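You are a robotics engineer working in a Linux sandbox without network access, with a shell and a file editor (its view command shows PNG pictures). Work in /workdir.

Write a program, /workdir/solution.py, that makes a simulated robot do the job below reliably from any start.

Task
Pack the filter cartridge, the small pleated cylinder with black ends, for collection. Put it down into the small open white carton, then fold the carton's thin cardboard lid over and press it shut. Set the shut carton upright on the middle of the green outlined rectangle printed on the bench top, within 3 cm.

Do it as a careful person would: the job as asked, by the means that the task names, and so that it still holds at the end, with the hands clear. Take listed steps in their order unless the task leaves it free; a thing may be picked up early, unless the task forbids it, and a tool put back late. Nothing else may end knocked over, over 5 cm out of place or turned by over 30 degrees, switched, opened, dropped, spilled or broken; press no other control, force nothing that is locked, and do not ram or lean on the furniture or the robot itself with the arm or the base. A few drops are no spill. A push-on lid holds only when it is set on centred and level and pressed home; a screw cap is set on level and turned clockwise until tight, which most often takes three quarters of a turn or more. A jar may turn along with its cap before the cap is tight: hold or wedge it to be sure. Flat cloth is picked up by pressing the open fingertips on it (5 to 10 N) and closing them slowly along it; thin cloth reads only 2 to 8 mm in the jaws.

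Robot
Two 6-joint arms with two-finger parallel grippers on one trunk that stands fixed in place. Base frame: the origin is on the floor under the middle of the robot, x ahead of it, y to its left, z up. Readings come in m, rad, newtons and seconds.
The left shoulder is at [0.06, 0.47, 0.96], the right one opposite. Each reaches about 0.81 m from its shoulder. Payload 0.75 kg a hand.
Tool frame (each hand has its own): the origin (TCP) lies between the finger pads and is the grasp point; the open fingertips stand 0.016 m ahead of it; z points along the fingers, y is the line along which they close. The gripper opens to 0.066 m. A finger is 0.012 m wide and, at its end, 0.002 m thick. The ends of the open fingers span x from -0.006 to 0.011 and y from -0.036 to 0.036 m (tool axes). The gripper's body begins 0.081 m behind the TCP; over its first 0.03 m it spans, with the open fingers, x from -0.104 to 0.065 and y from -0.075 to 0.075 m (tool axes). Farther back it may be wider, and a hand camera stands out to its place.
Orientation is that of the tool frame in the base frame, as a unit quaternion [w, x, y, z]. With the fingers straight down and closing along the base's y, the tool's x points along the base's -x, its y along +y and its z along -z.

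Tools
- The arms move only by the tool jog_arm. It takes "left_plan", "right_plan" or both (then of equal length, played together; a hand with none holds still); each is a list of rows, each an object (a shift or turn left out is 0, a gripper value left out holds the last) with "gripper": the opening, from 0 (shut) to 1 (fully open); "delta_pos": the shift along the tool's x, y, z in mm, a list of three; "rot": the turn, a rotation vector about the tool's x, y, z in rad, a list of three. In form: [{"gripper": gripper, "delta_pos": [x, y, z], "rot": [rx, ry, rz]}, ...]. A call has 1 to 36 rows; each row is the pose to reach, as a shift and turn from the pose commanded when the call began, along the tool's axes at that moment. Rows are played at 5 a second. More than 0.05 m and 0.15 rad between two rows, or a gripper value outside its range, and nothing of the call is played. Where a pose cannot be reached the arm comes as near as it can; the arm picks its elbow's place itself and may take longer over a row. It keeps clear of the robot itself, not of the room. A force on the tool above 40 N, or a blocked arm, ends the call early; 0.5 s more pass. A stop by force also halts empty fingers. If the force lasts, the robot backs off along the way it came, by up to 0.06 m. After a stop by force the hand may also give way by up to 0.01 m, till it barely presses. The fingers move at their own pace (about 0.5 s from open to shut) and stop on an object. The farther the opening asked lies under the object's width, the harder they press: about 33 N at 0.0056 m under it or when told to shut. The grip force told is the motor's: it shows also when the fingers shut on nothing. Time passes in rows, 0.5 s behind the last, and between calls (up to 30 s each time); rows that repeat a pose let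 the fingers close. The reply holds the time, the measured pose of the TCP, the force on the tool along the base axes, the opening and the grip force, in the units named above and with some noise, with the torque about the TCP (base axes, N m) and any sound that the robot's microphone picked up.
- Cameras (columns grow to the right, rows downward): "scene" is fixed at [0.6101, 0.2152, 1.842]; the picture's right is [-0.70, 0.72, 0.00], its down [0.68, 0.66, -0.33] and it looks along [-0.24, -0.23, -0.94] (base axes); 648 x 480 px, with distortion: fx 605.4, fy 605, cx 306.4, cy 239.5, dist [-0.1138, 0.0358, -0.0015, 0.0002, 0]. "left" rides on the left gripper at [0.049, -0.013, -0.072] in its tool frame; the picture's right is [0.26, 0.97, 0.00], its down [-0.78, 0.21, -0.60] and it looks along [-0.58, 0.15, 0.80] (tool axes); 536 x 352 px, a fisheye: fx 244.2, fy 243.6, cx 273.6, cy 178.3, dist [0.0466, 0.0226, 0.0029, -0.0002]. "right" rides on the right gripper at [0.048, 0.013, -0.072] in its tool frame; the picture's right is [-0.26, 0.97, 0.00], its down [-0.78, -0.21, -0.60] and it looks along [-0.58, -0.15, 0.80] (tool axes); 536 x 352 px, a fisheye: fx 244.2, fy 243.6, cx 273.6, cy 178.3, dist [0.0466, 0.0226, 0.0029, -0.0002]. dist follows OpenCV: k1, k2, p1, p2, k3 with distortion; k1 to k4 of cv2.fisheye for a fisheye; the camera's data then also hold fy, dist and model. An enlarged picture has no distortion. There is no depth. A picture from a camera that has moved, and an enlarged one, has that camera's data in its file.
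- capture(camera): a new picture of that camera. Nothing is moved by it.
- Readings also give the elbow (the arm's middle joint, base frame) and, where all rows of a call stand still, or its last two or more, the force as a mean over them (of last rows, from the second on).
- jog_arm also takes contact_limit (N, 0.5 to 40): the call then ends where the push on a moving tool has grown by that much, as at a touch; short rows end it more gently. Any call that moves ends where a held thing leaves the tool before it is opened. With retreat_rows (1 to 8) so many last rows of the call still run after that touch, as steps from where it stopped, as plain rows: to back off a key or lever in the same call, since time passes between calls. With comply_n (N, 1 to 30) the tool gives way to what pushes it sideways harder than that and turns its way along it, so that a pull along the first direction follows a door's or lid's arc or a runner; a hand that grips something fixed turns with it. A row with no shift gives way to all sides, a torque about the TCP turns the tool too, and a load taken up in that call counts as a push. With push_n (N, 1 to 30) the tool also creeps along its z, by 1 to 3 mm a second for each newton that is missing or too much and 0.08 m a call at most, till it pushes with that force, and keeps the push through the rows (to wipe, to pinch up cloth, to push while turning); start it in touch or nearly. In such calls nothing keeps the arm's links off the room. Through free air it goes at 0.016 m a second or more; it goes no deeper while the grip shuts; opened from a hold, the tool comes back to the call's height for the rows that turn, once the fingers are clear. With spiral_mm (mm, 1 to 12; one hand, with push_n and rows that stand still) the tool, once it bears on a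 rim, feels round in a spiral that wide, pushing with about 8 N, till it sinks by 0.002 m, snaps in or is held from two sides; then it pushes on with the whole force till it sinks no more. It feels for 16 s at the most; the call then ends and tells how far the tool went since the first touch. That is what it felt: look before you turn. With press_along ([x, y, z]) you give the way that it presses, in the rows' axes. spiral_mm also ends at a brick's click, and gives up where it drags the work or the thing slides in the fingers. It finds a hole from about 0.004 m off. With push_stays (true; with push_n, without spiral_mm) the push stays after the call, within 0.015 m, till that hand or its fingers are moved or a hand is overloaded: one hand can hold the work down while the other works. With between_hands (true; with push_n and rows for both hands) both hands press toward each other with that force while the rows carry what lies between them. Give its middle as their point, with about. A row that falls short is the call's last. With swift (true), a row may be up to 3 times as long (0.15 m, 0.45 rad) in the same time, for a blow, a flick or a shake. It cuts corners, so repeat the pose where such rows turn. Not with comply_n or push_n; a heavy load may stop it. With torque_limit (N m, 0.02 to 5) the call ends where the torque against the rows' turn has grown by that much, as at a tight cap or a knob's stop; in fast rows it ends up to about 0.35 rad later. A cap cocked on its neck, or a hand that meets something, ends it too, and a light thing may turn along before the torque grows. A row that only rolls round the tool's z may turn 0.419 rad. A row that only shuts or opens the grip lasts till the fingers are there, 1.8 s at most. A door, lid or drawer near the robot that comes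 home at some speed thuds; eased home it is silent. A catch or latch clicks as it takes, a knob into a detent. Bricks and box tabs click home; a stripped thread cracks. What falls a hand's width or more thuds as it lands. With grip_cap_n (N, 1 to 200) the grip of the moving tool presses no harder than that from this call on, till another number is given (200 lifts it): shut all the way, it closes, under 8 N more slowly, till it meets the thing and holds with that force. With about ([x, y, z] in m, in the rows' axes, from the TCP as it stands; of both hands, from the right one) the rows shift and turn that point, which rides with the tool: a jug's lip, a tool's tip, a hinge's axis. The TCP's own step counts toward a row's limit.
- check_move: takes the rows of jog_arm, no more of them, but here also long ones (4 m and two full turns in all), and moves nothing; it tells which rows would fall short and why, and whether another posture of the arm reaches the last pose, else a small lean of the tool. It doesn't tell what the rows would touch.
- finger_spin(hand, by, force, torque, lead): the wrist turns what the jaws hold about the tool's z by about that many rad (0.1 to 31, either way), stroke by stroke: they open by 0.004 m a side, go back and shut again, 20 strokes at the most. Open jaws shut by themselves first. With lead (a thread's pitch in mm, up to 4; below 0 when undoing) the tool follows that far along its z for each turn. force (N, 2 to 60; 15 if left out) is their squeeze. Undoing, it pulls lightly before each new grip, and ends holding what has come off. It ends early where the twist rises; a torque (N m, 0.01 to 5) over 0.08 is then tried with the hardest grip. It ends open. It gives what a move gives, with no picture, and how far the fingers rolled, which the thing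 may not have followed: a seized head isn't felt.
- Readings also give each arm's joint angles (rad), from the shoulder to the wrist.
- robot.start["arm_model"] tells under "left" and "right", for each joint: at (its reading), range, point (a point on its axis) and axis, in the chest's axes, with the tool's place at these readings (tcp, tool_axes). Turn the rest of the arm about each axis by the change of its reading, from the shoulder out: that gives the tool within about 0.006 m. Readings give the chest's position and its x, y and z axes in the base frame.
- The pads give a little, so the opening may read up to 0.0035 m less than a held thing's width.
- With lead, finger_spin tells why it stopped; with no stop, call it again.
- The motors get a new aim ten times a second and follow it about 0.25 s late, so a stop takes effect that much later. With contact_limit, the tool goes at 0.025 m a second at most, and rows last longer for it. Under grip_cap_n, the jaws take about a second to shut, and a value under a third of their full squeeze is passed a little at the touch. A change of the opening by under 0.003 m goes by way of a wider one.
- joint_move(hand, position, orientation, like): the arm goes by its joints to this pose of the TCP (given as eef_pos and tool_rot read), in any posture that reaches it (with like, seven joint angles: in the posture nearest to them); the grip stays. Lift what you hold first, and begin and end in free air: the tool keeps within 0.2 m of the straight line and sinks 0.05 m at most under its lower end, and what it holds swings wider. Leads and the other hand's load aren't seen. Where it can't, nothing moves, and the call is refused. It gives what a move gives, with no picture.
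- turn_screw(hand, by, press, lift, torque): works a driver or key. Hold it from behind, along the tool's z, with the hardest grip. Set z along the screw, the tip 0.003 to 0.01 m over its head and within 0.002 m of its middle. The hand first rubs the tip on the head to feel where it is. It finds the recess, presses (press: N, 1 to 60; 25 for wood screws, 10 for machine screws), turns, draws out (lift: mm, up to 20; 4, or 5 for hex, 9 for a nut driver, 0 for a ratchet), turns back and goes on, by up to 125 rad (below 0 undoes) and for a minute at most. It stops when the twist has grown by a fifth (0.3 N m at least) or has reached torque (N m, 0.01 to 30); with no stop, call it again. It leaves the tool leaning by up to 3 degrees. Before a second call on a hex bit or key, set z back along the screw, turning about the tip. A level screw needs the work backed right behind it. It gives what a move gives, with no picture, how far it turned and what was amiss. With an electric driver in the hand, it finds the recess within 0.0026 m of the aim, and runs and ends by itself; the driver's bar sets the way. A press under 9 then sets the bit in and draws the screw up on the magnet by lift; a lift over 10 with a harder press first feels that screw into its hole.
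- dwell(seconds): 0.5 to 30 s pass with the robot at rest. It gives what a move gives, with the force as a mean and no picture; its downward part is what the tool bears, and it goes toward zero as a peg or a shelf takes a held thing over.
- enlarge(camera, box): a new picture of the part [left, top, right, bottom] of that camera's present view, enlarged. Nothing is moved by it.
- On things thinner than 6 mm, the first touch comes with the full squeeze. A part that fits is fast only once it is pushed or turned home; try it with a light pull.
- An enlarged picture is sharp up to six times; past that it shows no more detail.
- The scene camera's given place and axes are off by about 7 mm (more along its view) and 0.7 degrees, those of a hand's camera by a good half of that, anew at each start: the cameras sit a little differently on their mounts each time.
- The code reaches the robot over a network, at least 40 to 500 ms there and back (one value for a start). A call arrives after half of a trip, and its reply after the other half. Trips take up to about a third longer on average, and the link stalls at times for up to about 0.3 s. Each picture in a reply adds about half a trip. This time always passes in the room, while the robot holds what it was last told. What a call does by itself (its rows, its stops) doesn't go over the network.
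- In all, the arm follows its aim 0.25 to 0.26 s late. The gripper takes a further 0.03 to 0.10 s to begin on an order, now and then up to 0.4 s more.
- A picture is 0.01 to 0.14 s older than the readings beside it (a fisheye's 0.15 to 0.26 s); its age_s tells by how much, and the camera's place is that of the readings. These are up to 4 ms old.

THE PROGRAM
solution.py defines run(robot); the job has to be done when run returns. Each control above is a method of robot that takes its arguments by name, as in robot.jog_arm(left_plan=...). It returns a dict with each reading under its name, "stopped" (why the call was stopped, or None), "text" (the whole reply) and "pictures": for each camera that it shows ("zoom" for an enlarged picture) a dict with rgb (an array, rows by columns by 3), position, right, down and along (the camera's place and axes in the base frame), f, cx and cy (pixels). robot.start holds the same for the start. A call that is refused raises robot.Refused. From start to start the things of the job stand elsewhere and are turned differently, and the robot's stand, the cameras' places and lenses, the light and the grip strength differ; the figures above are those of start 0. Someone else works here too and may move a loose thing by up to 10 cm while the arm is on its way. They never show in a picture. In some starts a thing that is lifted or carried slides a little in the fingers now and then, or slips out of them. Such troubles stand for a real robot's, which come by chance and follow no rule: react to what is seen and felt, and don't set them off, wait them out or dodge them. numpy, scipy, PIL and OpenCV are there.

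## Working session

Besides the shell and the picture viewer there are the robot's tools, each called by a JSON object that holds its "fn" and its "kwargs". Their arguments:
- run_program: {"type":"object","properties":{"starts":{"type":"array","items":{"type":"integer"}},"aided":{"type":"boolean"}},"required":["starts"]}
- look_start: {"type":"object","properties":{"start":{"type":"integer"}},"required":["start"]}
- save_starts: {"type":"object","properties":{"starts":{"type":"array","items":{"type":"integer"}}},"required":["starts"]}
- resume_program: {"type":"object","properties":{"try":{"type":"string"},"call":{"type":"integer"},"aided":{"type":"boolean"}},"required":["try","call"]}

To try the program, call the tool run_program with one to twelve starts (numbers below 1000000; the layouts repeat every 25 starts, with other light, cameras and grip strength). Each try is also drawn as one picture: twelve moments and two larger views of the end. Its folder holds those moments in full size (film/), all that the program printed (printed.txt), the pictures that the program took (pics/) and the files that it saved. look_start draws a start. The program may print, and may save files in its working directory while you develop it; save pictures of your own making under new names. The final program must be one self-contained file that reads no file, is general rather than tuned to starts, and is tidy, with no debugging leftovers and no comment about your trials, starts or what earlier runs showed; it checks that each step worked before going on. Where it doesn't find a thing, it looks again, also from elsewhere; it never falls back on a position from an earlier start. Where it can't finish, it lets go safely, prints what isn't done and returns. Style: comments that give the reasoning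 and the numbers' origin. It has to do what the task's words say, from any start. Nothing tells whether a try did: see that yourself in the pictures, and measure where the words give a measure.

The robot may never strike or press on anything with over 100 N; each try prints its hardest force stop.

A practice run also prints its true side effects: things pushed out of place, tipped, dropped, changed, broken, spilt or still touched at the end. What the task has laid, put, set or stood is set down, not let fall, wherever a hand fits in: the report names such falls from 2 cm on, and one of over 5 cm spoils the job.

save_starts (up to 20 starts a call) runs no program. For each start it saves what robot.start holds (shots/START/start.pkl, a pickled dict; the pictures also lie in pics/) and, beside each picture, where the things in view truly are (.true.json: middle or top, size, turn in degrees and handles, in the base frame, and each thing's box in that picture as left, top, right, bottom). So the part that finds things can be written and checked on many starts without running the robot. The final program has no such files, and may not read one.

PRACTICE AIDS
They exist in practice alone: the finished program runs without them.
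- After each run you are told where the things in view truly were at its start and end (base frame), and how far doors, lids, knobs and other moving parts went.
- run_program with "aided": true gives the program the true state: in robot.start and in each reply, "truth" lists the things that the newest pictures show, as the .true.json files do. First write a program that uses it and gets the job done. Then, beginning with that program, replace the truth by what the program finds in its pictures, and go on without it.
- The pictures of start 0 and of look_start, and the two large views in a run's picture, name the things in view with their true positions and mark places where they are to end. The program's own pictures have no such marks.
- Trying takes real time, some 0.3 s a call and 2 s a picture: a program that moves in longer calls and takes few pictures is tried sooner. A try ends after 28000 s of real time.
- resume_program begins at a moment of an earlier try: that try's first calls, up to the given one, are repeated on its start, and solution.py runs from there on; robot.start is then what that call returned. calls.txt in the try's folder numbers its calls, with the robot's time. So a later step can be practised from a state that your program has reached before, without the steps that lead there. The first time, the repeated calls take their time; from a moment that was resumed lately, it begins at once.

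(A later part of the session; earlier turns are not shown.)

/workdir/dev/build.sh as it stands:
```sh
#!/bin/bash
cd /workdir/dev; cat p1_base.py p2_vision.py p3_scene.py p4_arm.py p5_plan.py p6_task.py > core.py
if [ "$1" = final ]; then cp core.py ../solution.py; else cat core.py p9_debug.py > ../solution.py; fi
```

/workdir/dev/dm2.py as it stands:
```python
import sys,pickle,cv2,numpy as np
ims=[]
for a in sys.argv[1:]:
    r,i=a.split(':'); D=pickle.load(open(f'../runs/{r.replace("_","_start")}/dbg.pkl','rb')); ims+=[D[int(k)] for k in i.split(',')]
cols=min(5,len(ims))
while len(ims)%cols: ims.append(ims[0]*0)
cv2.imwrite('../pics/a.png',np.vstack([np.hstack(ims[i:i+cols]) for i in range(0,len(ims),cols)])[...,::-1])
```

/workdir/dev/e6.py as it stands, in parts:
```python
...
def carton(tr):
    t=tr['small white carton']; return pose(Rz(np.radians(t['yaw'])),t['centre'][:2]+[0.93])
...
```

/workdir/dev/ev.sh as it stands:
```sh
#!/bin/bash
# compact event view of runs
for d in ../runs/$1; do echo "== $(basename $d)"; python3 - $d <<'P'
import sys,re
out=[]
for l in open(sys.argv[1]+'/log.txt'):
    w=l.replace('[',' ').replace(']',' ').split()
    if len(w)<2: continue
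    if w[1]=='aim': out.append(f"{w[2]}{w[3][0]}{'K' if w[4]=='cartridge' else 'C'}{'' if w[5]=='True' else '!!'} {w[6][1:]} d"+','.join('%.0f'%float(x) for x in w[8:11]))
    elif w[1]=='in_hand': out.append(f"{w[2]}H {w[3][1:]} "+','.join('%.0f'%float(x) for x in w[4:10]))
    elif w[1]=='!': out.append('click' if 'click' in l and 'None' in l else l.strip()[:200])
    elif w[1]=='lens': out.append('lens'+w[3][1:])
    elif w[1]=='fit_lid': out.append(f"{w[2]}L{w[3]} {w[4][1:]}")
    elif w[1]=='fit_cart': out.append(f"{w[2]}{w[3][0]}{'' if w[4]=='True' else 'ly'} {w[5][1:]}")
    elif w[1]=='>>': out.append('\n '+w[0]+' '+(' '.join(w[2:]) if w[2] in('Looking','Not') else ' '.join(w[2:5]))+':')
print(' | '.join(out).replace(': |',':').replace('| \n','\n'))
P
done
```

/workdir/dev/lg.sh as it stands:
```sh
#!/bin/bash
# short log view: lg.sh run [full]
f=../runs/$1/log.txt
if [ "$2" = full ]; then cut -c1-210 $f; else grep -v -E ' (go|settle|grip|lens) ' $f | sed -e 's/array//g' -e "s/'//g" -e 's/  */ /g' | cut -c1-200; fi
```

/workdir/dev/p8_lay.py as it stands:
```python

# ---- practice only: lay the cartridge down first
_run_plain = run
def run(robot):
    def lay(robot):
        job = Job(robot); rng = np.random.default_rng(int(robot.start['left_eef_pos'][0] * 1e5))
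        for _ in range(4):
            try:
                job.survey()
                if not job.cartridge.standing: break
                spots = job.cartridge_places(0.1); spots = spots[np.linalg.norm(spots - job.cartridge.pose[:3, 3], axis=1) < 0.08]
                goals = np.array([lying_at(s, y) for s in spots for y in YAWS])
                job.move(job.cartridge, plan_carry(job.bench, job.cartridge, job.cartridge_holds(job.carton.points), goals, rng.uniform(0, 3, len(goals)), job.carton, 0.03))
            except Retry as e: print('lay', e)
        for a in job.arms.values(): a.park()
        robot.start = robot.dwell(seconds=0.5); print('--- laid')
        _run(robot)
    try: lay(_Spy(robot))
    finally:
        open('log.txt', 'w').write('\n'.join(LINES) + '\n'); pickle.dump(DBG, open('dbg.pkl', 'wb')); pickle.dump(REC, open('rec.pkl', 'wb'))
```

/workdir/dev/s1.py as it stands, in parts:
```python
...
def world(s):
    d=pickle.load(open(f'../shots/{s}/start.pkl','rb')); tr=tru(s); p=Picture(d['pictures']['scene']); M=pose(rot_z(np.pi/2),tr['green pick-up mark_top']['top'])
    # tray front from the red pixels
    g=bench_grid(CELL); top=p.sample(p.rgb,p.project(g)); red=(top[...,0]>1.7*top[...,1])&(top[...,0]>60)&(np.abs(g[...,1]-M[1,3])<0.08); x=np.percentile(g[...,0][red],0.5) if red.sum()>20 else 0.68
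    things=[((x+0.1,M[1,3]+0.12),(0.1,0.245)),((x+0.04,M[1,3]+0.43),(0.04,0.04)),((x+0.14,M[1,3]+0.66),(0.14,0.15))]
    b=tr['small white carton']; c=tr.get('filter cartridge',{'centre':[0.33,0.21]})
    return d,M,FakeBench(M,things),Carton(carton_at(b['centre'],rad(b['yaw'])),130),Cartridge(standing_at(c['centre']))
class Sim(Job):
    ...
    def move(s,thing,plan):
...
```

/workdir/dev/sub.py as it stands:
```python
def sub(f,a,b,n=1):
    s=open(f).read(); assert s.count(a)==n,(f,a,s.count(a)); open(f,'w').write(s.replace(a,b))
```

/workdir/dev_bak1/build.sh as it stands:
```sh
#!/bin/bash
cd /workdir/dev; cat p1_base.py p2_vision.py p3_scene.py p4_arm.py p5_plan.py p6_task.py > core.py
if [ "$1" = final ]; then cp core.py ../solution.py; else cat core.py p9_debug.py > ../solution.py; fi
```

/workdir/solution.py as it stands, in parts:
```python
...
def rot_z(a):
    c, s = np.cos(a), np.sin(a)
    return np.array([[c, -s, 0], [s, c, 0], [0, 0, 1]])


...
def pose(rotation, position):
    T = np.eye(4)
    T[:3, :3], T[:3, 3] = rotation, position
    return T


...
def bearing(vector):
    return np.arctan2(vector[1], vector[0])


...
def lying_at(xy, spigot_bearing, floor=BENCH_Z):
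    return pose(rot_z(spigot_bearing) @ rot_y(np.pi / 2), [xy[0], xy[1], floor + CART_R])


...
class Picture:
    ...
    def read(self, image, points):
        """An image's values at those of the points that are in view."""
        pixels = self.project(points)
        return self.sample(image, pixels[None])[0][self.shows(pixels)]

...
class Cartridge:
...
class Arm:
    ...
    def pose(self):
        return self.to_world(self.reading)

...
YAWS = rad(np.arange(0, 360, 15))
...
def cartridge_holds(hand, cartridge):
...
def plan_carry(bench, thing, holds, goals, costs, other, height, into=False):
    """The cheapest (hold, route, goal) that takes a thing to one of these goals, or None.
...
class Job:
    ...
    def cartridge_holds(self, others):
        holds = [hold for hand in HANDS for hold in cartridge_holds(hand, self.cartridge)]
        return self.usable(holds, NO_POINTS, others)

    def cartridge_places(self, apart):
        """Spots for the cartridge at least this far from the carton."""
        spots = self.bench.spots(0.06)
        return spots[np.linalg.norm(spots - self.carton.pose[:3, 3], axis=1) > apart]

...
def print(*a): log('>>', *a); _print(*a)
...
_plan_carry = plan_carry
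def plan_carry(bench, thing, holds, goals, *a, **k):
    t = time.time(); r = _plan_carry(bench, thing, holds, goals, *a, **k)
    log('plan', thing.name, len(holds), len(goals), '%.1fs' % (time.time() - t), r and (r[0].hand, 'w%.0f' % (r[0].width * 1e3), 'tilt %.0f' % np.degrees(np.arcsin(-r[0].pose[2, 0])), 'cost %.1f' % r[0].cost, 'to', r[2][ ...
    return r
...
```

{"fn": "run_program", "kwargs": {"starts": [14,17,22,24]}}

```text
start 14: the program ran to its end; ended at 213 s after 120 calls; force stops 0; side effects: none; picture: runs/016_start14/film.png
truly, at the start (base frame, m): filter cartridge middle [0.32, 0.217, 0.955], turned -31.0 degrees; small white carton top [0.355, -0.026, 0.934], turned 98.0 degrees; small white carton lid middle [0.305, -0.033, 1.016], turned to 130.0 degrees (shut 0.0, open 150.0); small white carton middle [0.355, -0.026, 0.96], turned 98.0 degrees; green pick-up mark top [0.365, -0.215, 0.93], turned -90.0 degrees; ash grey dummy cheese middle [0.57, 0.187, 0.947], turned -90.0 degrees; round dummy cheese middle [0.61, 0.056, 0.954], turned -90.0 degrees; pass tray middle [0.6, 0.011, 0.955], turned -90.0 degrees; undersized dummy cheese middle [0.6, -0.189, 0.947], turned -90.0 degrees; top right drawer middle [0.429, -0.045, 0.798], slid to 0.0 (shut 0.0, open 0.38); reject tray middle [0.6, -0.229, 0.955], turned -90.0 degrees
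truly, at the end (base frame, m): small white carton top [0.368, -0.213, 0.934], turned 89.0 degrees; small white carton lid middle [0.37, -0.213, 0.992], turned to -0.0 degrees (shut 0.0, open 150.0); small white carton middle [0.368, -0.213, 0.96], turned 89.0 degrees; green pick-up mark top [0.365, -0.215, 0.93], turned -90.0 degrees; round dummy cheese middle [0.585, 0.462, 0.963], turned -90.0 degrees; tall white dummy cheese middle [0.56, 0.612, 0.959], turned -90.0 degrees; wire rack middle [0.635, 0.392, 0.936], turned -89.0 degrees; round dummy cheese middle [0.685, 0.457, 0.962], turned -60.0 degrees; reject tray middle [0.6, -0.229, 0.955], turned -90.0 degrees; ash grey dummy cheese middle [0.57, 0.187, 0.947], turned -90.0 degrees
truly, parts that move: small white carton lid turns from 0 (shut) to 150 (open) degrees: 130 at the start, -0 to 130.4 on the way, -0 at the end; top right drawer slides from 0 (shut) to 380 (open) mm: 0 at the start, 0 to 0 on the way, 0 at the end; second right drawer slides from 0 (shut) to 380 (open) mm: 0 at the start, 0 to 0 on the way, 0 at the end
--- laid
Moving the carton with the left hand.
Putting the cartridge in with the left hand.
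Folding the lid over.
Setting the carton on the rectangle.
Done: the shut carton stands 6 mm from the rectangle's middle.

start 17: the program ran to its end; ended at 203 s after 120 calls; force stops 0; side effects: none; picture: runs/016_start17/film.png
truly, at the start (base frame, m): filter cartridge middle [0.328, 0.209, 0.955], turned 32.0 degrees; small white carton top [0.419, 0.134, 0.934], turned -113.0 degrees; small white carton lid middle [0.465, 0.115, 1.016], turned to 130.0 degrees (shut 0.0, open 150.0); small white carton middle [0.419, 0.134, 0.96], turned -113.0 degrees; green pick-up mark top [0.365, -0.165, 0.93], turned -90.0 degrees; ash grey dummy cheese middle [0.527, 0.265, 0.947], turned -90.0 degrees; round dummy cheese middle [0.567, 0.135, 0.954], turned -90.0 degrees; pass tray middle [0.557, 0.09, 0.955], turned -90.0 degrees; flat orange dummy cheese middle [0.657, 0.25, 0.944], turned -90.0 degrees; top right drawer middle [0.429, 0.005, 0.798], slid to 0.0 (shut 0.0, open 0.38); undersized dummy cheese middle [0.557, -0.11, 0.947], turned -90.0 degrees
truly, at the end (base frame, m): small white carton top [0.363, -0.164, 0.934], turned 91.0 degrees; small white carton lid middle [0.365, -0.164, 0.992], turned to -0.0 degrees (shut 0.0, open 150.0); small white carton middle [0.363, -0.164, 0.96], turned 91.0 degrees; green pick-up mark top [0.365, -0.165, 0.93], turned -90.0 degrees; round dummy cheese middle [0.542, 0.54, 0.963], turned -90.0 degrees; wire rack middle [0.592, 0.47, 0.936], turned -89.0 degrees; tall white dummy cheese middle [0.517, 0.69, 0.959], turned -90.0 degrees; ash grey dummy cheese middle [0.527, 0.265, 0.947], turned -90.0 degrees; round dummy cheese middle [0.642, 0.535, 0.962], turned -60.0 degrees
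truly, parts that move: small white carton lid turns from 0 (shut) to 150 (open) degrees: 130 at the start, -0 to 130.8 on the way, -0 at the end; top right drawer slides from 0 (shut) to 380 (open) mm: 0 at the start, 0 to 0 on the way, 0 at the end; second right drawer slides from 0 (shut) to 380 (open) mm: 0 at the start, 0 to 0 on the way, 0 at the end
--- laid
Moving the carton with the left hand.
Putting the cartridge in with the left hand.
Folding the lid over.
Setting the carton on the rectangle.
Done: the shut carton stands 2 mm from the rectangle's middle.

start 22: the program ran to its end; ended at 199 s after 132 calls; force stops 0; side effects: none; picture: runs/016_start22/film.png
truly, at the start (base frame, m): filter cartridge middle [0.332, 0.224, 0.955], turned 24.0 degrees; small white carton top [0.383, -0.048, 0.934], turned -135.0 degrees; small white carton lid middle [0.419, -0.083, 1.016], turned to 130.0 degrees (shut 0.0, open 150.0); small white carton middle [0.383, -0.048, 0.96], turned -135.0 degrees; green pick-up mark top [0.415, -0.115, 0.93], turned -90.0 degrees; top right drawer middle [0.479, 0.055, 0.798], slid to 0.0 (shut 0.0, open 0.38); pass tray middle [0.65, 0.109, 0.955], turned -90.0 degrees; round dummy cheese middle [0.66, 0.154, 0.954], turned -90.0 degrees; ash grey dummy cheese middle [0.62, 0.284, 0.947], turned -90.0 degrees; reject tray middle [0.65, -0.131, 0.955], turned -90.0 degrees; undersized dummy cheese middle [0.65, -0.091, 0.947], turned -90.0 degrees
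truly, at the end (base frame, m): small white carton top [0.417, -0.113, 0.934], turned 75.0 degrees; small white carton lid middle [0.418, -0.114, 0.992], turned to -0.0 degrees (shut 0.0, open 150.0); small white carton middle [0.417, -0.113, 0.96], turned 75.0 degrees; green pick-up mark top [0.415, -0.115, 0.93], turned -90.0 degrees; round dummy cheese middle [0.635, 0.559, 0.963], turned -90.0 degrees; ash grey dummy cheese middle [0.62, 0.284, 0.947], turned -90.0 degrees; tall white dummy cheese middle [0.61, 0.709, 0.959], turned -90.0 degrees; wire rack middle [0.685, 0.489, 0.936], turned -89.0 degrees
truly, parts that move: small white carton lid turns from 0 (shut) to 150 (open) degrees: 130 at the start, -0 to 132.9 on the way, -0 at the end; top right drawer slides from 0 (shut) to 380 (open) mm: 0 at the start, 0 to 0 on the way, 0 at the end; second right drawer slides from 0 (shut) to 380 (open) mm: 0 at the start, 0 to 0 on the way, 0 at the end
--- laid
Moving the carton with the left hand.
Moving the carton with the left hand.
Looking again: the left hand does not find the carton where it was.
Putting the cartridge in with the left hand.
Folding the lid over.
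Setting the carton on the rectangle.
Done: the shut carton stands 2 mm from the rectangle's middle.

start 24: the program ran to its end; ended at 239 s after 144 calls; force stops 0; side effects: none; picture: runs/016_start24/film.png
truly, at the start (base frame, m): filter cartridge middle [0.341, 0.195, 0.955], turned -159.0 degrees; small white carton top [0.351, -0.015, 0.934], turned -175.0 degrees; small white carton lid middle [0.355, -0.065, 1.016], turned to 130.0 degrees (shut 0.0, open 150.0); small white carton middle [0.351, -0.015, 0.96], turned -175.0 degrees; green pick-up mark top [0.415, -0.115, 0.93], turned -90.0 degrees; pass tray middle [0.597, 0.14, 0.955], turned -90.0 degrees; reject tray middle [0.597, -0.1, 0.955], turned -90.0 degrees; undersized dummy cheese middle [0.597, -0.06, 0.947], turned -90.0 degrees; round dummy cheese middle [0.607, 0.185, 0.954], turned -90.0 degrees; top right drawer middle [0.479, 0.055, 0.798], slid to 0.0 (shut 0.0, open 0.38); ash grey dummy cheese middle [0.567, 0.315, 0.947], turned -90.0 degrees
truly, at the end (base frame, m): small white carton top [0.413, -0.117, 0.934], turned 91.0 degrees; small white carton lid middle [0.415, -0.117, 0.992], turned to -0.0 degrees (shut 0.0, open 150.0); small white carton middle [0.413, -0.117, 0.96], turned 91.0 degrees; green pick-up mark top [0.415, -0.115, 0.93], turned -90.0 degrees; round dummy cheese middle [0.582, 0.59, 0.963], turned -90.0 degrees; ash grey dummy cheese middle [0.567, 0.315, 0.947], turned -90.0 degrees; wire rack middle [0.632, 0.52, 0.936], turned -89.0 degrees; tall white dummy cheese middle [0.557, 0.74, 0.959], turned -90.0 degrees
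truly, parts that move: small white carton lid turns from 0 (shut) to 150 (open) degrees: 130 at the start, -0 to 130.1 on the way, -0 at the end; top right drawer slides from 0 (shut) to 380 (open) mm: 0 at the start, 0 to 0 on the way, 0 at the end; second right drawer slides from 0 (shut) to 380 (open) mm: 0 at the start, 0 to 0 on the way, 0 at the end
--- laid
Moving the carton with the left hand.
Putting the cartridge in with the left hand.
Looking again: the left hand does not find the cartridge where it was.
Putting the cartridge in with the left hand.
Folding the lid over.
Setting the carton on the rectangle.
Done: the shut carton stands 2 mm from the rectangle's middle.
```

```bash
cd /workdir/dev && export OMP_NUM_THREADS=1 OPENBLAS_NUM_THREADS=1 && python - <<'P'
from sub import sub
sub('p8_lay.py','''                job.move(job.cartridge, plan_carry(job.bench, job.cartridge, job.cartridge_holds(job.carton.points), goals, rng.uniform(0, 3, len(goals)), job.carton, 0.03))
''','''                H = [h for h in job.cartridge_holds(job.carton.points) if abs(h.pose[2, 0]) > 0.45]
                for h in sorted(H, key=lambda h: h.cost + rng.uniform(0, 1))[:25]:
                    k = Cartridge(pose(rot_z(bearing(h.pose[:3, 1]) - np.pi / 2 + np.pi * (h.pose[2, 0] * rng.choice([-1, 1]) < 0)), job.cartridge.pose[:3, 3]))
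                    if job.move(k, _plan_carry(job.bench, k, [h], goals, rng.uniform(0, 3, len(goals)), job.carton, 0.03)): break
''')
P
./build.sh; cat p8_lay.py >> ../solution.py; cat > t15.py <<'P'
exec(open('s1.py').read().split("if __name__")[0])
for s in (14,17,22,24):
    d,M,B,C,K=world(s); job=Sim(B,M,C,K); job.rng=rng=np.random.default_rng(s)
    spots = job.cartridge_places(0.1); spots = spots[np.linalg.norm(spots - job.cartridge.pose[:3, 3], axis=1) < 0.08]
    goals = np.array([lying_at(s, y) for s in spots for y in YAWS])
    H = [h for h in job.cartridge_holds(job.carton.points) if abs(h.pose[2, 0]) > 0.45]
    for h in sorted(H, key=lambda h: h.cost + rng.uniform(0, 1))[:25]:
        k = Cartridge(pose(rot_z(bearing(h.pose[:3, 1]) - np.pi / 2 + np.pi * (h.pose[2, 0] * rng.choice([-1, 1]) < 0)), job.cartridge.pose[:3, 3]))
        if job.move(k, plan_carry(job.bench, k, [h], goals, rng.uniform(0, 3, len(goals)), job.carton, 0.03)): break
    print(s,len(H),len(goals),job.log)
P
python t15.py
```

```text
14 62 456 []
17 60 240 []
22 61 216 []
24 58 288 []
```

```bash
cd /workdir/dev && export OMP_NUM_THREADS=1 OPENBLAS_NUM_THREADS=1 && sed -i 's/lying_at(s, y) for/lying_at(s, y, BENCH_Z + 0.008) for/' p8_lay.py t15.py && python t15.py && ./build.sh && cat p8_lay.py >> ../solution.py
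```

```text
14 62 456 ['CARTR l w36 t45 c0.2 n16 h30 ->(0.38,0.20,-180)']
17 60 240 ['CARTR l w36 t-45 c0.2 n22 h30 ->(0.36,0.22,165)']
22 61 216 ['CARTR l w36 t-45 c0.2 n19 h30 ->(0.38,0.24,90)']
24 58 288 ['CARTR l w36 t-45 c0.2 n15 h30 ->(0.40,0.18,-135)']
```

{"fn": "run_program", "kwargs": {"starts": [14,17,22,24]}}

```text
start 14: the program ran to its end; ended at 437 s after 365 calls; force stops 0; side effects: none; picture: runs/017_start14/film.png
truly, at the start (base frame, m): filter cartridge middle [0.32, 0.217, 0.955], turned -31.0 degrees; small white carton top [0.355, -0.026, 0.934], turned 98.0 degrees; small white carton lid middle [0.305, -0.033, 1.016], turned to 130.0 degrees (shut 0.0, open 150.0); small white carton middle [0.355, -0.026, 0.96], turned 98.0 degrees; green pick-up mark top [0.365, -0.215, 0.93], turned -90.0 degrees; ash grey dummy cheese middle [0.57, 0.187, 0.947], turned -90.0 degrees; round dummy cheese middle [0.61, 0.056, 0.954], turned -90.0 degrees; pass tray middle [0.6, 0.011, 0.955], turned -90.0 degrees; undersized dummy cheese middle [0.6, -0.189, 0.947], turned -90.0 degrees; top right drawer middle [0.429, -0.045, 0.798], slid to 0.0 (shut 0.0, open 0.38); reject tray middle [0.6, -0.229, 0.955], turned -90.0 degrees
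truly, at the end (base frame, m): small white carton top [0.367, -0.213, 0.934], turned 74.0 degrees; small white carton lid middle [0.368, -0.214, 0.992], turned to -0.0 degrees (shut 0.0, open 150.0); small white carton middle [0.367, -0.213, 0.96], turned 74.0 degrees; green pick-up mark top [0.365, -0.215, 0.93], turned -90.0 degrees; round dummy cheese middle [0.585, 0.462, 0.963], turned -90.0 degrees; tall white dummy cheese middle [0.56, 0.612, 0.959], turned -90.0 degrees; wire rack middle [0.635, 0.392, 0.936], turned -89.0 degrees; round dummy cheese middle [0.685, 0.457, 0.962], turned -60.0 degrees; reject tray middle [0.6, -0.229, 0.955], turned -90.0 degrees; ash grey dummy cheese middle [0.57, 0.187, 0.947], turned -90.0 degrees
truly, parts that move: small white carton lid turns from 0 (shut) to 150 (open) degrees: 130 at the start, -0 to 131.1 on the way, -0 at the end; top right drawer slides from 0 (shut) to 380 (open) mm: 0 at the start, 0 to 0 on the way, 0 at the end; second right drawer slides from 0 (shut) to 380 (open) mm: 0 at the start, 0 to 0 on the way, 0 at the end
Moving the cartridge with the left hand.
lay the left hand does not find the cartridge where it was
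Moving the cartridge with the left hand.
--- laid
Moving the carton with the right hand.
Looking again: the rectangle, the carton or the cartridge is not to be seen.
Moving the cartridge with the left hand.
Moving the carton with the right hand.
Putting the cartridge in with the left hand.
Folding the lid over.
Setting the carton on the rectangle.
Done: the shut carton stands 5 mm from the rectangle's middle.

start 17: the program ran to its end; ended at 305 s after 190 calls; force stops 0; side effects: none; picture: runs/017_start17/film.png
truly, at the start (base frame, m): filter cartridge middle [0.328, 0.209, 0.955], turned 32.0 degrees; small white carton top [0.419, 0.134, 0.934], turned -113.0 degrees; small white carton lid middle [0.465, 0.115, 1.016], turned to 130.0 degrees (shut 0.0, open 150.0); small white carton middle [0.419, 0.134, 0.96], turned -113.0 degrees; green pick-up mark top [0.365, -0.165, 0.93], turned -90.0 degrees; ash grey dummy cheese middle [0.527, 0.265, 0.947], turned -90.0 degrees; round dummy cheese middle [0.567, 0.135, 0.954], turned -90.0 degrees; pass tray middle [0.557, 0.09, 0.955], turned -90.0 degrees; flat orange dummy cheese middle [0.657, 0.25, 0.944], turned -90.0 degrees; top right drawer middle [0.429, 0.005, 0.798], slid to 0.0 (shut 0.0, open 0.38); undersized dummy cheese middle [0.557, -0.11, 0.947], turned -90.0 degrees
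truly, at the end (base frame, m): small white carton top [0.361, -0.164, 0.934], turned 92.0 degrees; small white carton lid middle [0.362, -0.164, 0.992], turned to -0.0 degrees (shut 0.0, open 150.0); small white carton middle [0.361, -0.164, 0.96], turned 92.0 degrees; green pick-up mark top [0.365, -0.165, 0.93], turned -90.0 degrees; round dummy cheese middle [0.542, 0.54, 0.963], turned -90.0 degrees; wire rack middle [0.592, 0.47, 0.936], turned -89.0 degrees; tall white dummy cheese middle [0.517, 0.69, 0.959], turned -90.0 degrees; ash grey dummy cheese middle [0.527, 0.265, 0.947], turned -90.0 degrees; round dummy cheese middle [0.642, 0.535, 0.962], turned -60.0 degrees
truly, parts that move: small white carton lid turns from 0 (shut) to 150 (open) degrees: 130 at the start, -0 to 130.2 on the way, -0 at the end; top right drawer slides from 0 (shut) to 380 (open) mm: 0 at the start, 0 to 0 on the way, 0 at the end; second right drawer slides from 0 (shut) to 380 (open) mm: 0 at the start, 0 to 0 on the way, 0 at the end; gauge power key slides from 0 (shut) to 2 (open) mm: -0 at the start, -0 to -0 on the way, -0 at the end
Moving the cartridge with the left hand.
--- laid
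Moving the cartridge with the left hand.
Moving the carton with the left hand.
Putting the cartridge in with the left hand.
Folding the lid over.
Setting the carton on the rectangle.
Done: the shut carton stands 4 mm from the rectangle's middle.

start 22: the program ran to its end; ended at 1817 s after 2057 calls; force stops 0; side effects: none; picture: runs/017_start22/film.png
truly, at the start (base frame, m): filter cartridge middle [0.332, 0.224, 0.955], turned 24.0 degrees; small white carton top [0.383, -0.048, 0.934], turned -135.0 degrees; small white carton lid middle [0.419, -0.083, 1.016], turned to 130.0 degrees (shut 0.0, open 150.0); small white carton middle [0.383, -0.048, 0.96], turned -135.0 degrees; green pick-up mark top [0.415, -0.115, 0.93], turned -90.0 degrees; top right drawer middle [0.479, 0.055, 0.798], slid to 0.0 (shut 0.0, open 0.38); pass tray middle [0.65, 0.109, 0.955], turned -90.0 degrees; round dummy cheese middle [0.66, 0.154, 0.954], turned -90.0 degrees; ash grey dummy cheese middle [0.62, 0.284, 0.947], turned -90.0 degrees; reject tray middle [0.65, -0.131, 0.955], turned -90.0 degrees; undersized dummy cheese middle [0.65, -0.091, 0.947], turned -90.0 degrees
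truly, at the end (base frame, m): filter cartridge middle [0.397, 0.267, 0.948], turned -5.0 degrees; small white carton top [0.383, -0.048, 0.934], turned -135.0 degrees; small white carton lid middle [0.419, -0.083, 1.016], turned to 130.0 degrees (shut 0.0, open 150.0); small white carton middle [0.383, -0.048, 0.96], turned -135.0 degrees; green pick-up mark top [0.415, -0.115, 0.93], turned -90.0 degrees; round dummy cheese middle [0.635, 0.559, 0.963], turned -90.0 degrees; ash grey dummy cheese middle [0.62, 0.284, 0.947], turned -90.0 degrees; tall white dummy cheese middle [0.61, 0.709, 0.959], turned -90.0 degrees; wire rack middle [0.685, 0.489, 0.936], turned -89.0 degrees
truly, parts that move: small white carton lid turns from 0 (shut) to 150 (open) degrees: 130 at the start, 130 to 130 on the way, 130 at the end; top right drawer slides from 0 (shut) to 380 (open) mm: 0 at the start, 0 to 0 on the way, 0 at the end; second right drawer slides from 0 (shut) to 380 (open) mm: 0 at the start, 0 to 0 on the way, 0 at the end
Moving the cartridge with the left hand.
--- laid
Moving the cartridge with the left hand.
Looking again: the rectangle, the carton or the cartridge is not to be seen.
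Looking again: the rectangle, the carton or the cartridge is not to be seen.
Looking again: the rectangle, the carton or the cartridge is not to be seen.
Looking again: the rectangle, the carton or the cartridge is not to be seen.
Looking again: the rectangle, the carton or the cartridge is not to be seen.
Looking again: the rectangle, the carton or the cartridge is not to be seen.
Looking again: the rectangle, the carton or the cartridge is not to be seen.
Looking again: the rectangle, the carton or the cartridge is not to be seen.
Looking again: the rectangle, the carton or the cartridge is not to be seen.
Looking again: the rectangle, the carton or the cartridge is not to be seen.
Looking again: the rectangle, the carton or the cartridge is not to be seen.
Looking again: the rectangle, the carton or the cartridge is not to be seen.
Looking again: the rectangle, the carton or the cartridge is not to be seen.
Looking again: the rectangle, the carton or the cartridge is not to be seen.
Looking again: the rectangle, the carton or the cartridge is not to be seen.
Looking again: the rectangle, the carton or the cartridge is not to be seen.
Looking again: the rectangle, the carton or the cartridge is not to be seen.
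Looking again: the rectangle, the carton or the cartridge is not to be seen.
Looking again: the rectangle, the carton or the cartridge is not to be seen.
Looking again: the rectangle, the carton or the cartridge is not to be seen.
Looking again: the rectangle, the carton or the cartridge is not to be seen.
Looking again: the rectangle, the carton or the cartridge is not to be seen.
Looking again: the rectangle, the carton or the cartridge is not to be seen.
Not finished: the cartridge is not in the carton; the lid is not shut; the carton is not on the middle of the rectangle.

start 24: the program ran to its end; ended at 407 s after 273 calls; force stops 0; side effects: none; picture: runs/017_start24/film.png
truly, at the start (base frame, m): filter cartridge middle [0.341, 0.195, 0.955], turned -159.0 degrees; small white carton top [0.351, -0.015, 0.934], turned -175.0 degrees; small white carton lid middle [0.355, -0.065, 1.016], turned to 130.0 degrees (shut 0.0, open 150.0); small white carton middle [0.351, -0.015, 0.96], turned -175.0 degrees; green pick-up mark top [0.415, -0.115, 0.93], turned -90.0 degrees; pass tray middle [0.597, 0.14, 0.955], turned -90.0 degrees; reject tray middle [0.597, -0.1, 0.955], turned -90.0 degrees; undersized dummy cheese middle [0.597, -0.06, 0.947], turned -90.0 degrees; round dummy cheese middle [0.607, 0.185, 0.954], turned -90.0 degrees; top right drawer middle [0.479, 0.055, 0.798], slid to 0.0 (shut 0.0, open 0.38); ash grey dummy cheese middle [0.567, 0.315, 0.947], turned -90.0 degrees
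truly, at the end (base frame, m): small white carton top [0.415, -0.117, 0.934], turned 76.0 degrees; small white carton lid middle [0.416, -0.117, 0.992], turned to -0.0 degrees (shut 0.0, open 150.0); small white carton middle [0.415, -0.117, 0.96], turned 76.0 degrees; green pick-up mark top [0.415, -0.115, 0.93], turned -90.0 degrees; round dummy cheese middle [0.582, 0.59, 0.963], turned -90.0 degrees; ash grey dummy cheese middle [0.567, 0.315, 0.947], turned -90.0 degrees; wire rack middle [0.632, 0.52, 0.936], turned -89.0 degrees
truly, parts that move: small white carton lid turns from 0 (shut) to 150 (open) degrees: 130 at the start, -0 to 130.9 on the way, -0 at the end; top right drawer slides from 0 (shut) to 380 (open) mm: 0 at the start, 0 to 0 on the way, 0 at the end; second right drawer slides from 0 (shut) to 380 (open) mm: 0 at the start, 0 to 0 on the way, 0 at the end
Moving the cartridge with the left hand.
--- laid
Moving the carton with the left hand.
Moving the carton with the left hand.
Moving the carton with the left hand.
Moving the cartridge with the left hand.
Putting the cartridge in with the left hand.
Folding the lid over.
Setting the carton on the rectangle.
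Done: the shut carton stands 1 mm from the rectangle's middle.
```

```bash
cd /workdir/dev && ./ev.sh '017_start22' | head -9 | cut -c1-900; ./ev.sh '017_start14' | cut -c1-700 | head -8;  ./lg.sh 017_start24 | grep -E 'SURVEY|plan' | cut -c1-130 | head -24
```

```text
== 017_start22
0L130 .70 | 1b .67 
 3.8 Moving the cartridge: lens.75 | 2lK .65 d-15,-2,5 | 3lK .73 d2,4,1 | 4L130 .70 | 5bly .20 | 6bly .26 | 7bly .22 | 8bly .21 | 9bly .26 | 10bly .22 | 11bly .23 | 12ily .15 | lens.62 | 13rC .59 d-10,9,-4 | 14bly .21 | 15bly .18 | 16bly .28 | 17bly .23 | 18b .24 | 19bly .17 | 20bly .20 | 21ily .17 | 22bly .53 
 75.8 --- laid: 23L130 .70 | 24bly .26 | 25bly .23 | 26bly .15 | 27bly .24 | 28bly .21 | 29bly .20 | 30ily .14 | lens.62 | 31rC .60 d-10,9,-3 | 32b .18 | 33bly .28 | 34bly .25 | 35b .24 | 36bly .18 | 37bly .10 | 38ily .17 | lens.78 | 39b .18 | 40b .12 | 41b .21 | 42bly .56 
 121.1 Moving the cartridge: 43lK .50 d-6,2,-4 | 44lK .53 d5,5,2 | 45lK .49 d-0,-1,1 | 46L130 .70 | 47bly .49 | 48bly .27 | 49bly .22 | 50bly .21 | 51bly .24 | 52bly .22 | 53bly .19 | 54ily .15 | 55rC .61 d2,1,1 | 56b .00 | 57bly .30 | 58bly .21 | 59b .27 | 60bly .26 | 61bly .11 | 62ily .17 | 63bly .48 | 64bly .19 | 65bly .17 | 66b .15 | 67bly .25 | 68bly .21 | 69bly .25 | 70i .00 | 71bly .38 | 72bly .26 | 73bly .22 | 74b .21 | 75bly .37 | 76bly .14 | 77bly .22 | 78i .00 | 79rC .60 d-1,-1,-1 | 80b .00 | 81bly .18 | 82bly .21 | 83bly .19 | 84bly .29 | 85bly .17 | 86bly .27 | 87ily .15 | 88b .00 | 89bly .21 | 90bly .16 | 91bly .17 | 92bly .19 | 93bly .19 | 94i .05 
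 221.3 Looking again: the rectangle, the carton or the cartridge is not to be seen.: 95L130 .69 | 96bly .49 | 97bly .27 | 98bly .24 | 99bly .23 | 100bly .26 | 101bly .22 | 102ily .14 | 103rC .62 d4,-0,1 | 104b .00 | 105bly .17 | 106bly .27 | 107b .24 | 108bly .24 | 109bly .28 | 110ily .17 | 111bly .47 | 112b .18 | 113bly .18 | 114bly .18 | 115bly .25 | 116bly .20 | 117bly .25 | 118i .00 | 119bly .51 | 120bly .23 | 121bly .26 | 122b .22 | 123bly .40 | 124bly .26 | 125bly .27 | 126i .00 | 127rC .59 d-1,-2,-0 | 128b .00 | 129bly .16 | 130bly .24 | 131bly .17 | 132bly .31 | 133bly .16 | 134bly .27 | 135ily .13 | 136b .00 | 137bly .21 | 138bly .21 | 139bly .17 | 140bly .19 | 141bly .19 | 142i .05 
 292.5 Looking again: the rectangle, the carton or the cartridge is not to be seen.: 143L130 .69 | 144bly .50 | 145bly .28 | 146bly .26 | 147bly .21 | 148bly .25 | 149bly .20 | 150bly .22 | 151ily .17 | 152rC .62 d4,0,1 | 153b .00 | 154bly .28 | 155bly .16 | 156bly .25 | 157bly .22 | 158bly .27 | 159ily .16 | 160bly .49 | 161b .19 | 162bly .40 | 163b .24 | 164bly .21 | 165bly .25 | 166i .00 | 167bly .51 | 168bly .23 | 169bly .26 | 170b .20 | 171bly .40 | 172bly .22 | 173bly .23 | 174i .00 | 175rC .60 d-1,-2,-0 | 176b .00 | 177bly .18 | 178bly .18 | 179bly .21 | 180bly .26 | 181bly .17 | 182bly .18 | 183ily .16 | 184b .00 | 185bly .22 | 186bly .21 | 187bly .31 | 188bly .25 | 189bly .17 | 190bly .19 | 191i .03 
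 363.3 Looking again: the rectangle, the carton or the cartridge is not to be seen.: 192L130 .70 | 193bly .50 | 194bly .26 | 195bly .24 | 196bly .21 | 197bly .22 | 198bly .27 | 199bly .21 | 200ily .15 | 201rC .62 d3,0,1 | 202b .00 | 203bly .18 | 204bly .26 | 205b .25 | 206bly .27 | 207bly .17 | 208ily .15 | 209bly .47 | 210bly .19 | 211bly .18 | 212b .17 | 213bly .26 | 214bly .21 | 215bly .13 | 216i .00 | 217bly .50 | 218bly .22 | 219bly .27 | 220b .21 | 221bly .40 | 222bly .14 | 223bly .24 | 224i .00 | 225rC .61 d-1,-2,-0 | 226b .00 | 227bly .19 | 228bly .21 | 229bly .28 | 230bly .30 | 231bly .16 | 232bly .17 | 233i .12 | 234b .00 | 235bly .19 | 236bly .23 | 237bly .31 | 238bly .19 | 239bly .22 | 240bly .19 | 241i .03 
 436.2 Looking again: the rectangle, the carton or the cartridge is not to be seen.: 242L130 .69 | 243bly .49 | 244bly .27 | 245bly .27 | 246bly .26 | 247bly .23 | 248bly .21 | 249ily .17 | 250rC .62 d4,0,-1 | 251b .00 | 252bly .23 | 253bly .27 | 254bly .23 | 255bly .28 | 256bly .18 | 257ily .15 | 258bly .47 | 259bly .17 | 260bly .38 | 261bly .21 | 262bly .24 | 263bly .21 | 264bly .16 | 265i .00 | 266bly .50 | 267bly .28 | 268bly .22 | 269b .21 | 270bly .22 | 271bly .15 | 272b .22 | 273i .00 | 274rC .60 d-1,-2,0 | 275b .00 | 276bly .21 | 277bly .18 | 278bly .29 | 279bly .29 | 280bly .16 | 281bly .17 | 282ily .17 | 283b .00 | 284bly .22 | 285bly .17 | 286bly .20 | 287bly .15 | 288bly .23 | 289bly .20 | 290i .05 
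== 017_start14
0L140 .46 | 1b .58 
 3.9 Moving the cartridge: lens.72 | 2lK .68 d-6,11,-2 | 3lK!! .09 d5,-3,1 
 26.5 lay the left: 4L130 .54 | 5bly .13 | 6b .65 
 30.8 Moving the cartridge: 7lK .70 d-1,0,-2 | 8lK .80 d0,-2,1 | 9L130 .54 | 10bly .40 | 11bly .30 | 12bly .25 | 13bly .23 | 14bly .23 | 15bly .22 | 16bly .33 | 17ily .21 | 18lC .58 d-3,0,-5 | 19bly .41 | 20bly .42 | 21bly .25 | 22bly .22 | 23bly .50 | 24bly .43 | 25bly .17 
 84.5 --- laid: 26L140 .46 | 27bly .30 | 28bly .25 | 29bly .19 | 30bly .21 | 31bly .20 | 32bly .32 | 33ily .34 | lens.71 | 34lC .47 d-14,7,-6 | 35bly .58 
 116.7 Moving the carton: lens.62 | 36rC .65 d-16,9,8 | 37rC .59 d-0,-1,3 | 38rC .58 d0,-2,-0 | 39L130 .59 | 40bly .17 | 41bly .30 | 42bly .25 | 43bly .21 | 44bly .22 | 45bly .23 | 46bly .32 | 47ily .24 | 48lC .57 d6,5,-4 | 49bly .38 | 50bly .39 | 51bly .25 | 52bly .28 | 53bly .25 | 54b .29 | 55bly .38 | 56ily .26 | 57b .17 | 58bly .26 | 59bly .20 | 60b .18 | 61bly .21 | 62b .18 | 63bly .25 | 64i .00 | 65b .25 | 66b .19 | 67bly .17 | 68bly .25 | 69bly .22 | 70bly .17 | 71b .21 | 72i .03 | 73rC .61 d1,8,-4 | 74b .18 | 75b .28 | 76bly .16 | 77bly .20 | 78b .23 | 79bly .28 | 80b .10 | 81ily .22 | 82b .00 | 83bly .34 | 84bly .26 | 85bly .33 | 86bly .17 | 87b .21 | 88bly .15 | 89i .00 
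 222.3 Looking again: the rectangle, the carton or the cartridge is not to be seen.: 90L130 .59 | 91bly .17 | 92bly .29 | 93bly .24 | 94bly .23 | 95bly .21 | 96bly .21 | 97bly .33 | 98ily .24 | 99lC .55 d-3,4,-3 | 100bly .32 | 101bly .27 | 102bly .25 | 103bly .30 | 104bly .21 | 105bly .27 | 106bly .38 | 107ily .20 | 108bly .17 | 109bly .26 | 110bly .56 | 111b .18 | 112b .18 | 113bly .26 | 114bly .20 
 4.2 SURVEY carton [353.8 -21.4] -176 130 cart [348.6 189.3] True packed False shut False mark [ 419.5 -122.8] 
 51.3 SURVEY carton [355.2 -21.2] -176 130 cart [410.5 203.3] False packed False shut False mark [ 419.5 -122.8] 
 64.0 SURVEY carton [353.8 -21.4] -176 130 cart [555.1 206.5] False packed False shut False mark [ 419.5 -122.8] 
 64.0 plan cartridge 0 1032 0.0s None
 64.0 plan cartridge 0 74 0.0s None
 64.0 plan cartridge 0 12 0.0s None
 64.0 plan cartridge 0 1032 0.0s None
 64.0 plan cartridge 0 74 0.0s None
 64.0 plan cartridge 0 12 0.0s None
 64.0 plan carton 54 108 0.1s (left, w2, tilt 30, cost 0.3, to, ([400., 0.]), -255, n, 11, h 16)
116.6 SURVEY carton [403.5 1.3] 105 130 cart [555. 207.5] False packed False shut False mark [ 419.5 -122.8] 
116.6 plan cartridge 0 1080 0.0s None
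116.6 plan cartridge 0 74 0.0s None
116.6 plan cartridge 0 16 0.0s None
116.6 plan cartridge 0 1080 0.0s None
116.6 plan cartridge 0 74 0.0s None
116.6 plan cartridge 0 16 0.0s None
116.6 plan carton 23 94 0.1s (left, w2, tilt 30, cost 0.2, to, ([400., 60.]), -255, n, 7, h 16)
158.4 SURVEY carton [403.1 60.2] 104 130 cart [555. 207.6] False packed False shut False mark [ 419.5 -122.8] 
158.4 plan cartridge 0 1368 0.0s None
158.4 plan cartridge 0 74 0.0s None
158.4 plan cartridge 0 40 0.0s None
158.4 plan cartridge 0 1368 0.0s None
158.4 plan cartridge 0 74 0.0s None
```

```bash
cd /workdir/dev && python dm2.py 017_22:5,22,43,47,71 017_14:0,10,23,35,110 && ./lg.sh 017_start22 | grep -E 'SURVEY|plan|fit_cart (22|47|63|71) ' | cut -c1-130 | head -12; ./lg.sh 017_start24 | grep -B3 'cart .555.1' | cut -c1-100
```

```text
 3.8 SURVEY carton [395.8 -55.6] -135 130 cart [346. 217.1] True packed False shut False mark [ 426.6 -121.9] 
 71.1 fit_cart 22 bench False 0.53 1.00
 74.7 SURVEY carton [395.7 -55.6] -135 130 cart [441.9 200.8] False packed False shut False mark [ 426.6 -121.9] 
121.1 SURVEY carton [395.8 -55.6] -135 130 cart [430.2 205.5] False packed False shut False mark [ 426.6 -121.8] 
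121.1 plan cartridge 9 3072 0.4s None
121.1 plan cartridge 9 200 0.3s (left, w36, tilt 0, cost 0.0, to, ([400., 260.]), 88, n, 12, h 32)
150.1 fit_cart 47 bench False 0.49 0.00
175.7 fit_cart 63 bench False 0.48 0.00
187.4 fit_cart 71 bench False 0.38 1.00
 64.0 fit_cart 17 bench False 0.43 1.00
 64.0 fit_cart 18 bench False 0.29 0.00
 64.0 fit_cart 19 bench False 0.32 0.00
 64.0 SURVEY carton [353.8 -21.4] -176 130 cart [555.1 206.5] False packed False shut False mark [ 4
```

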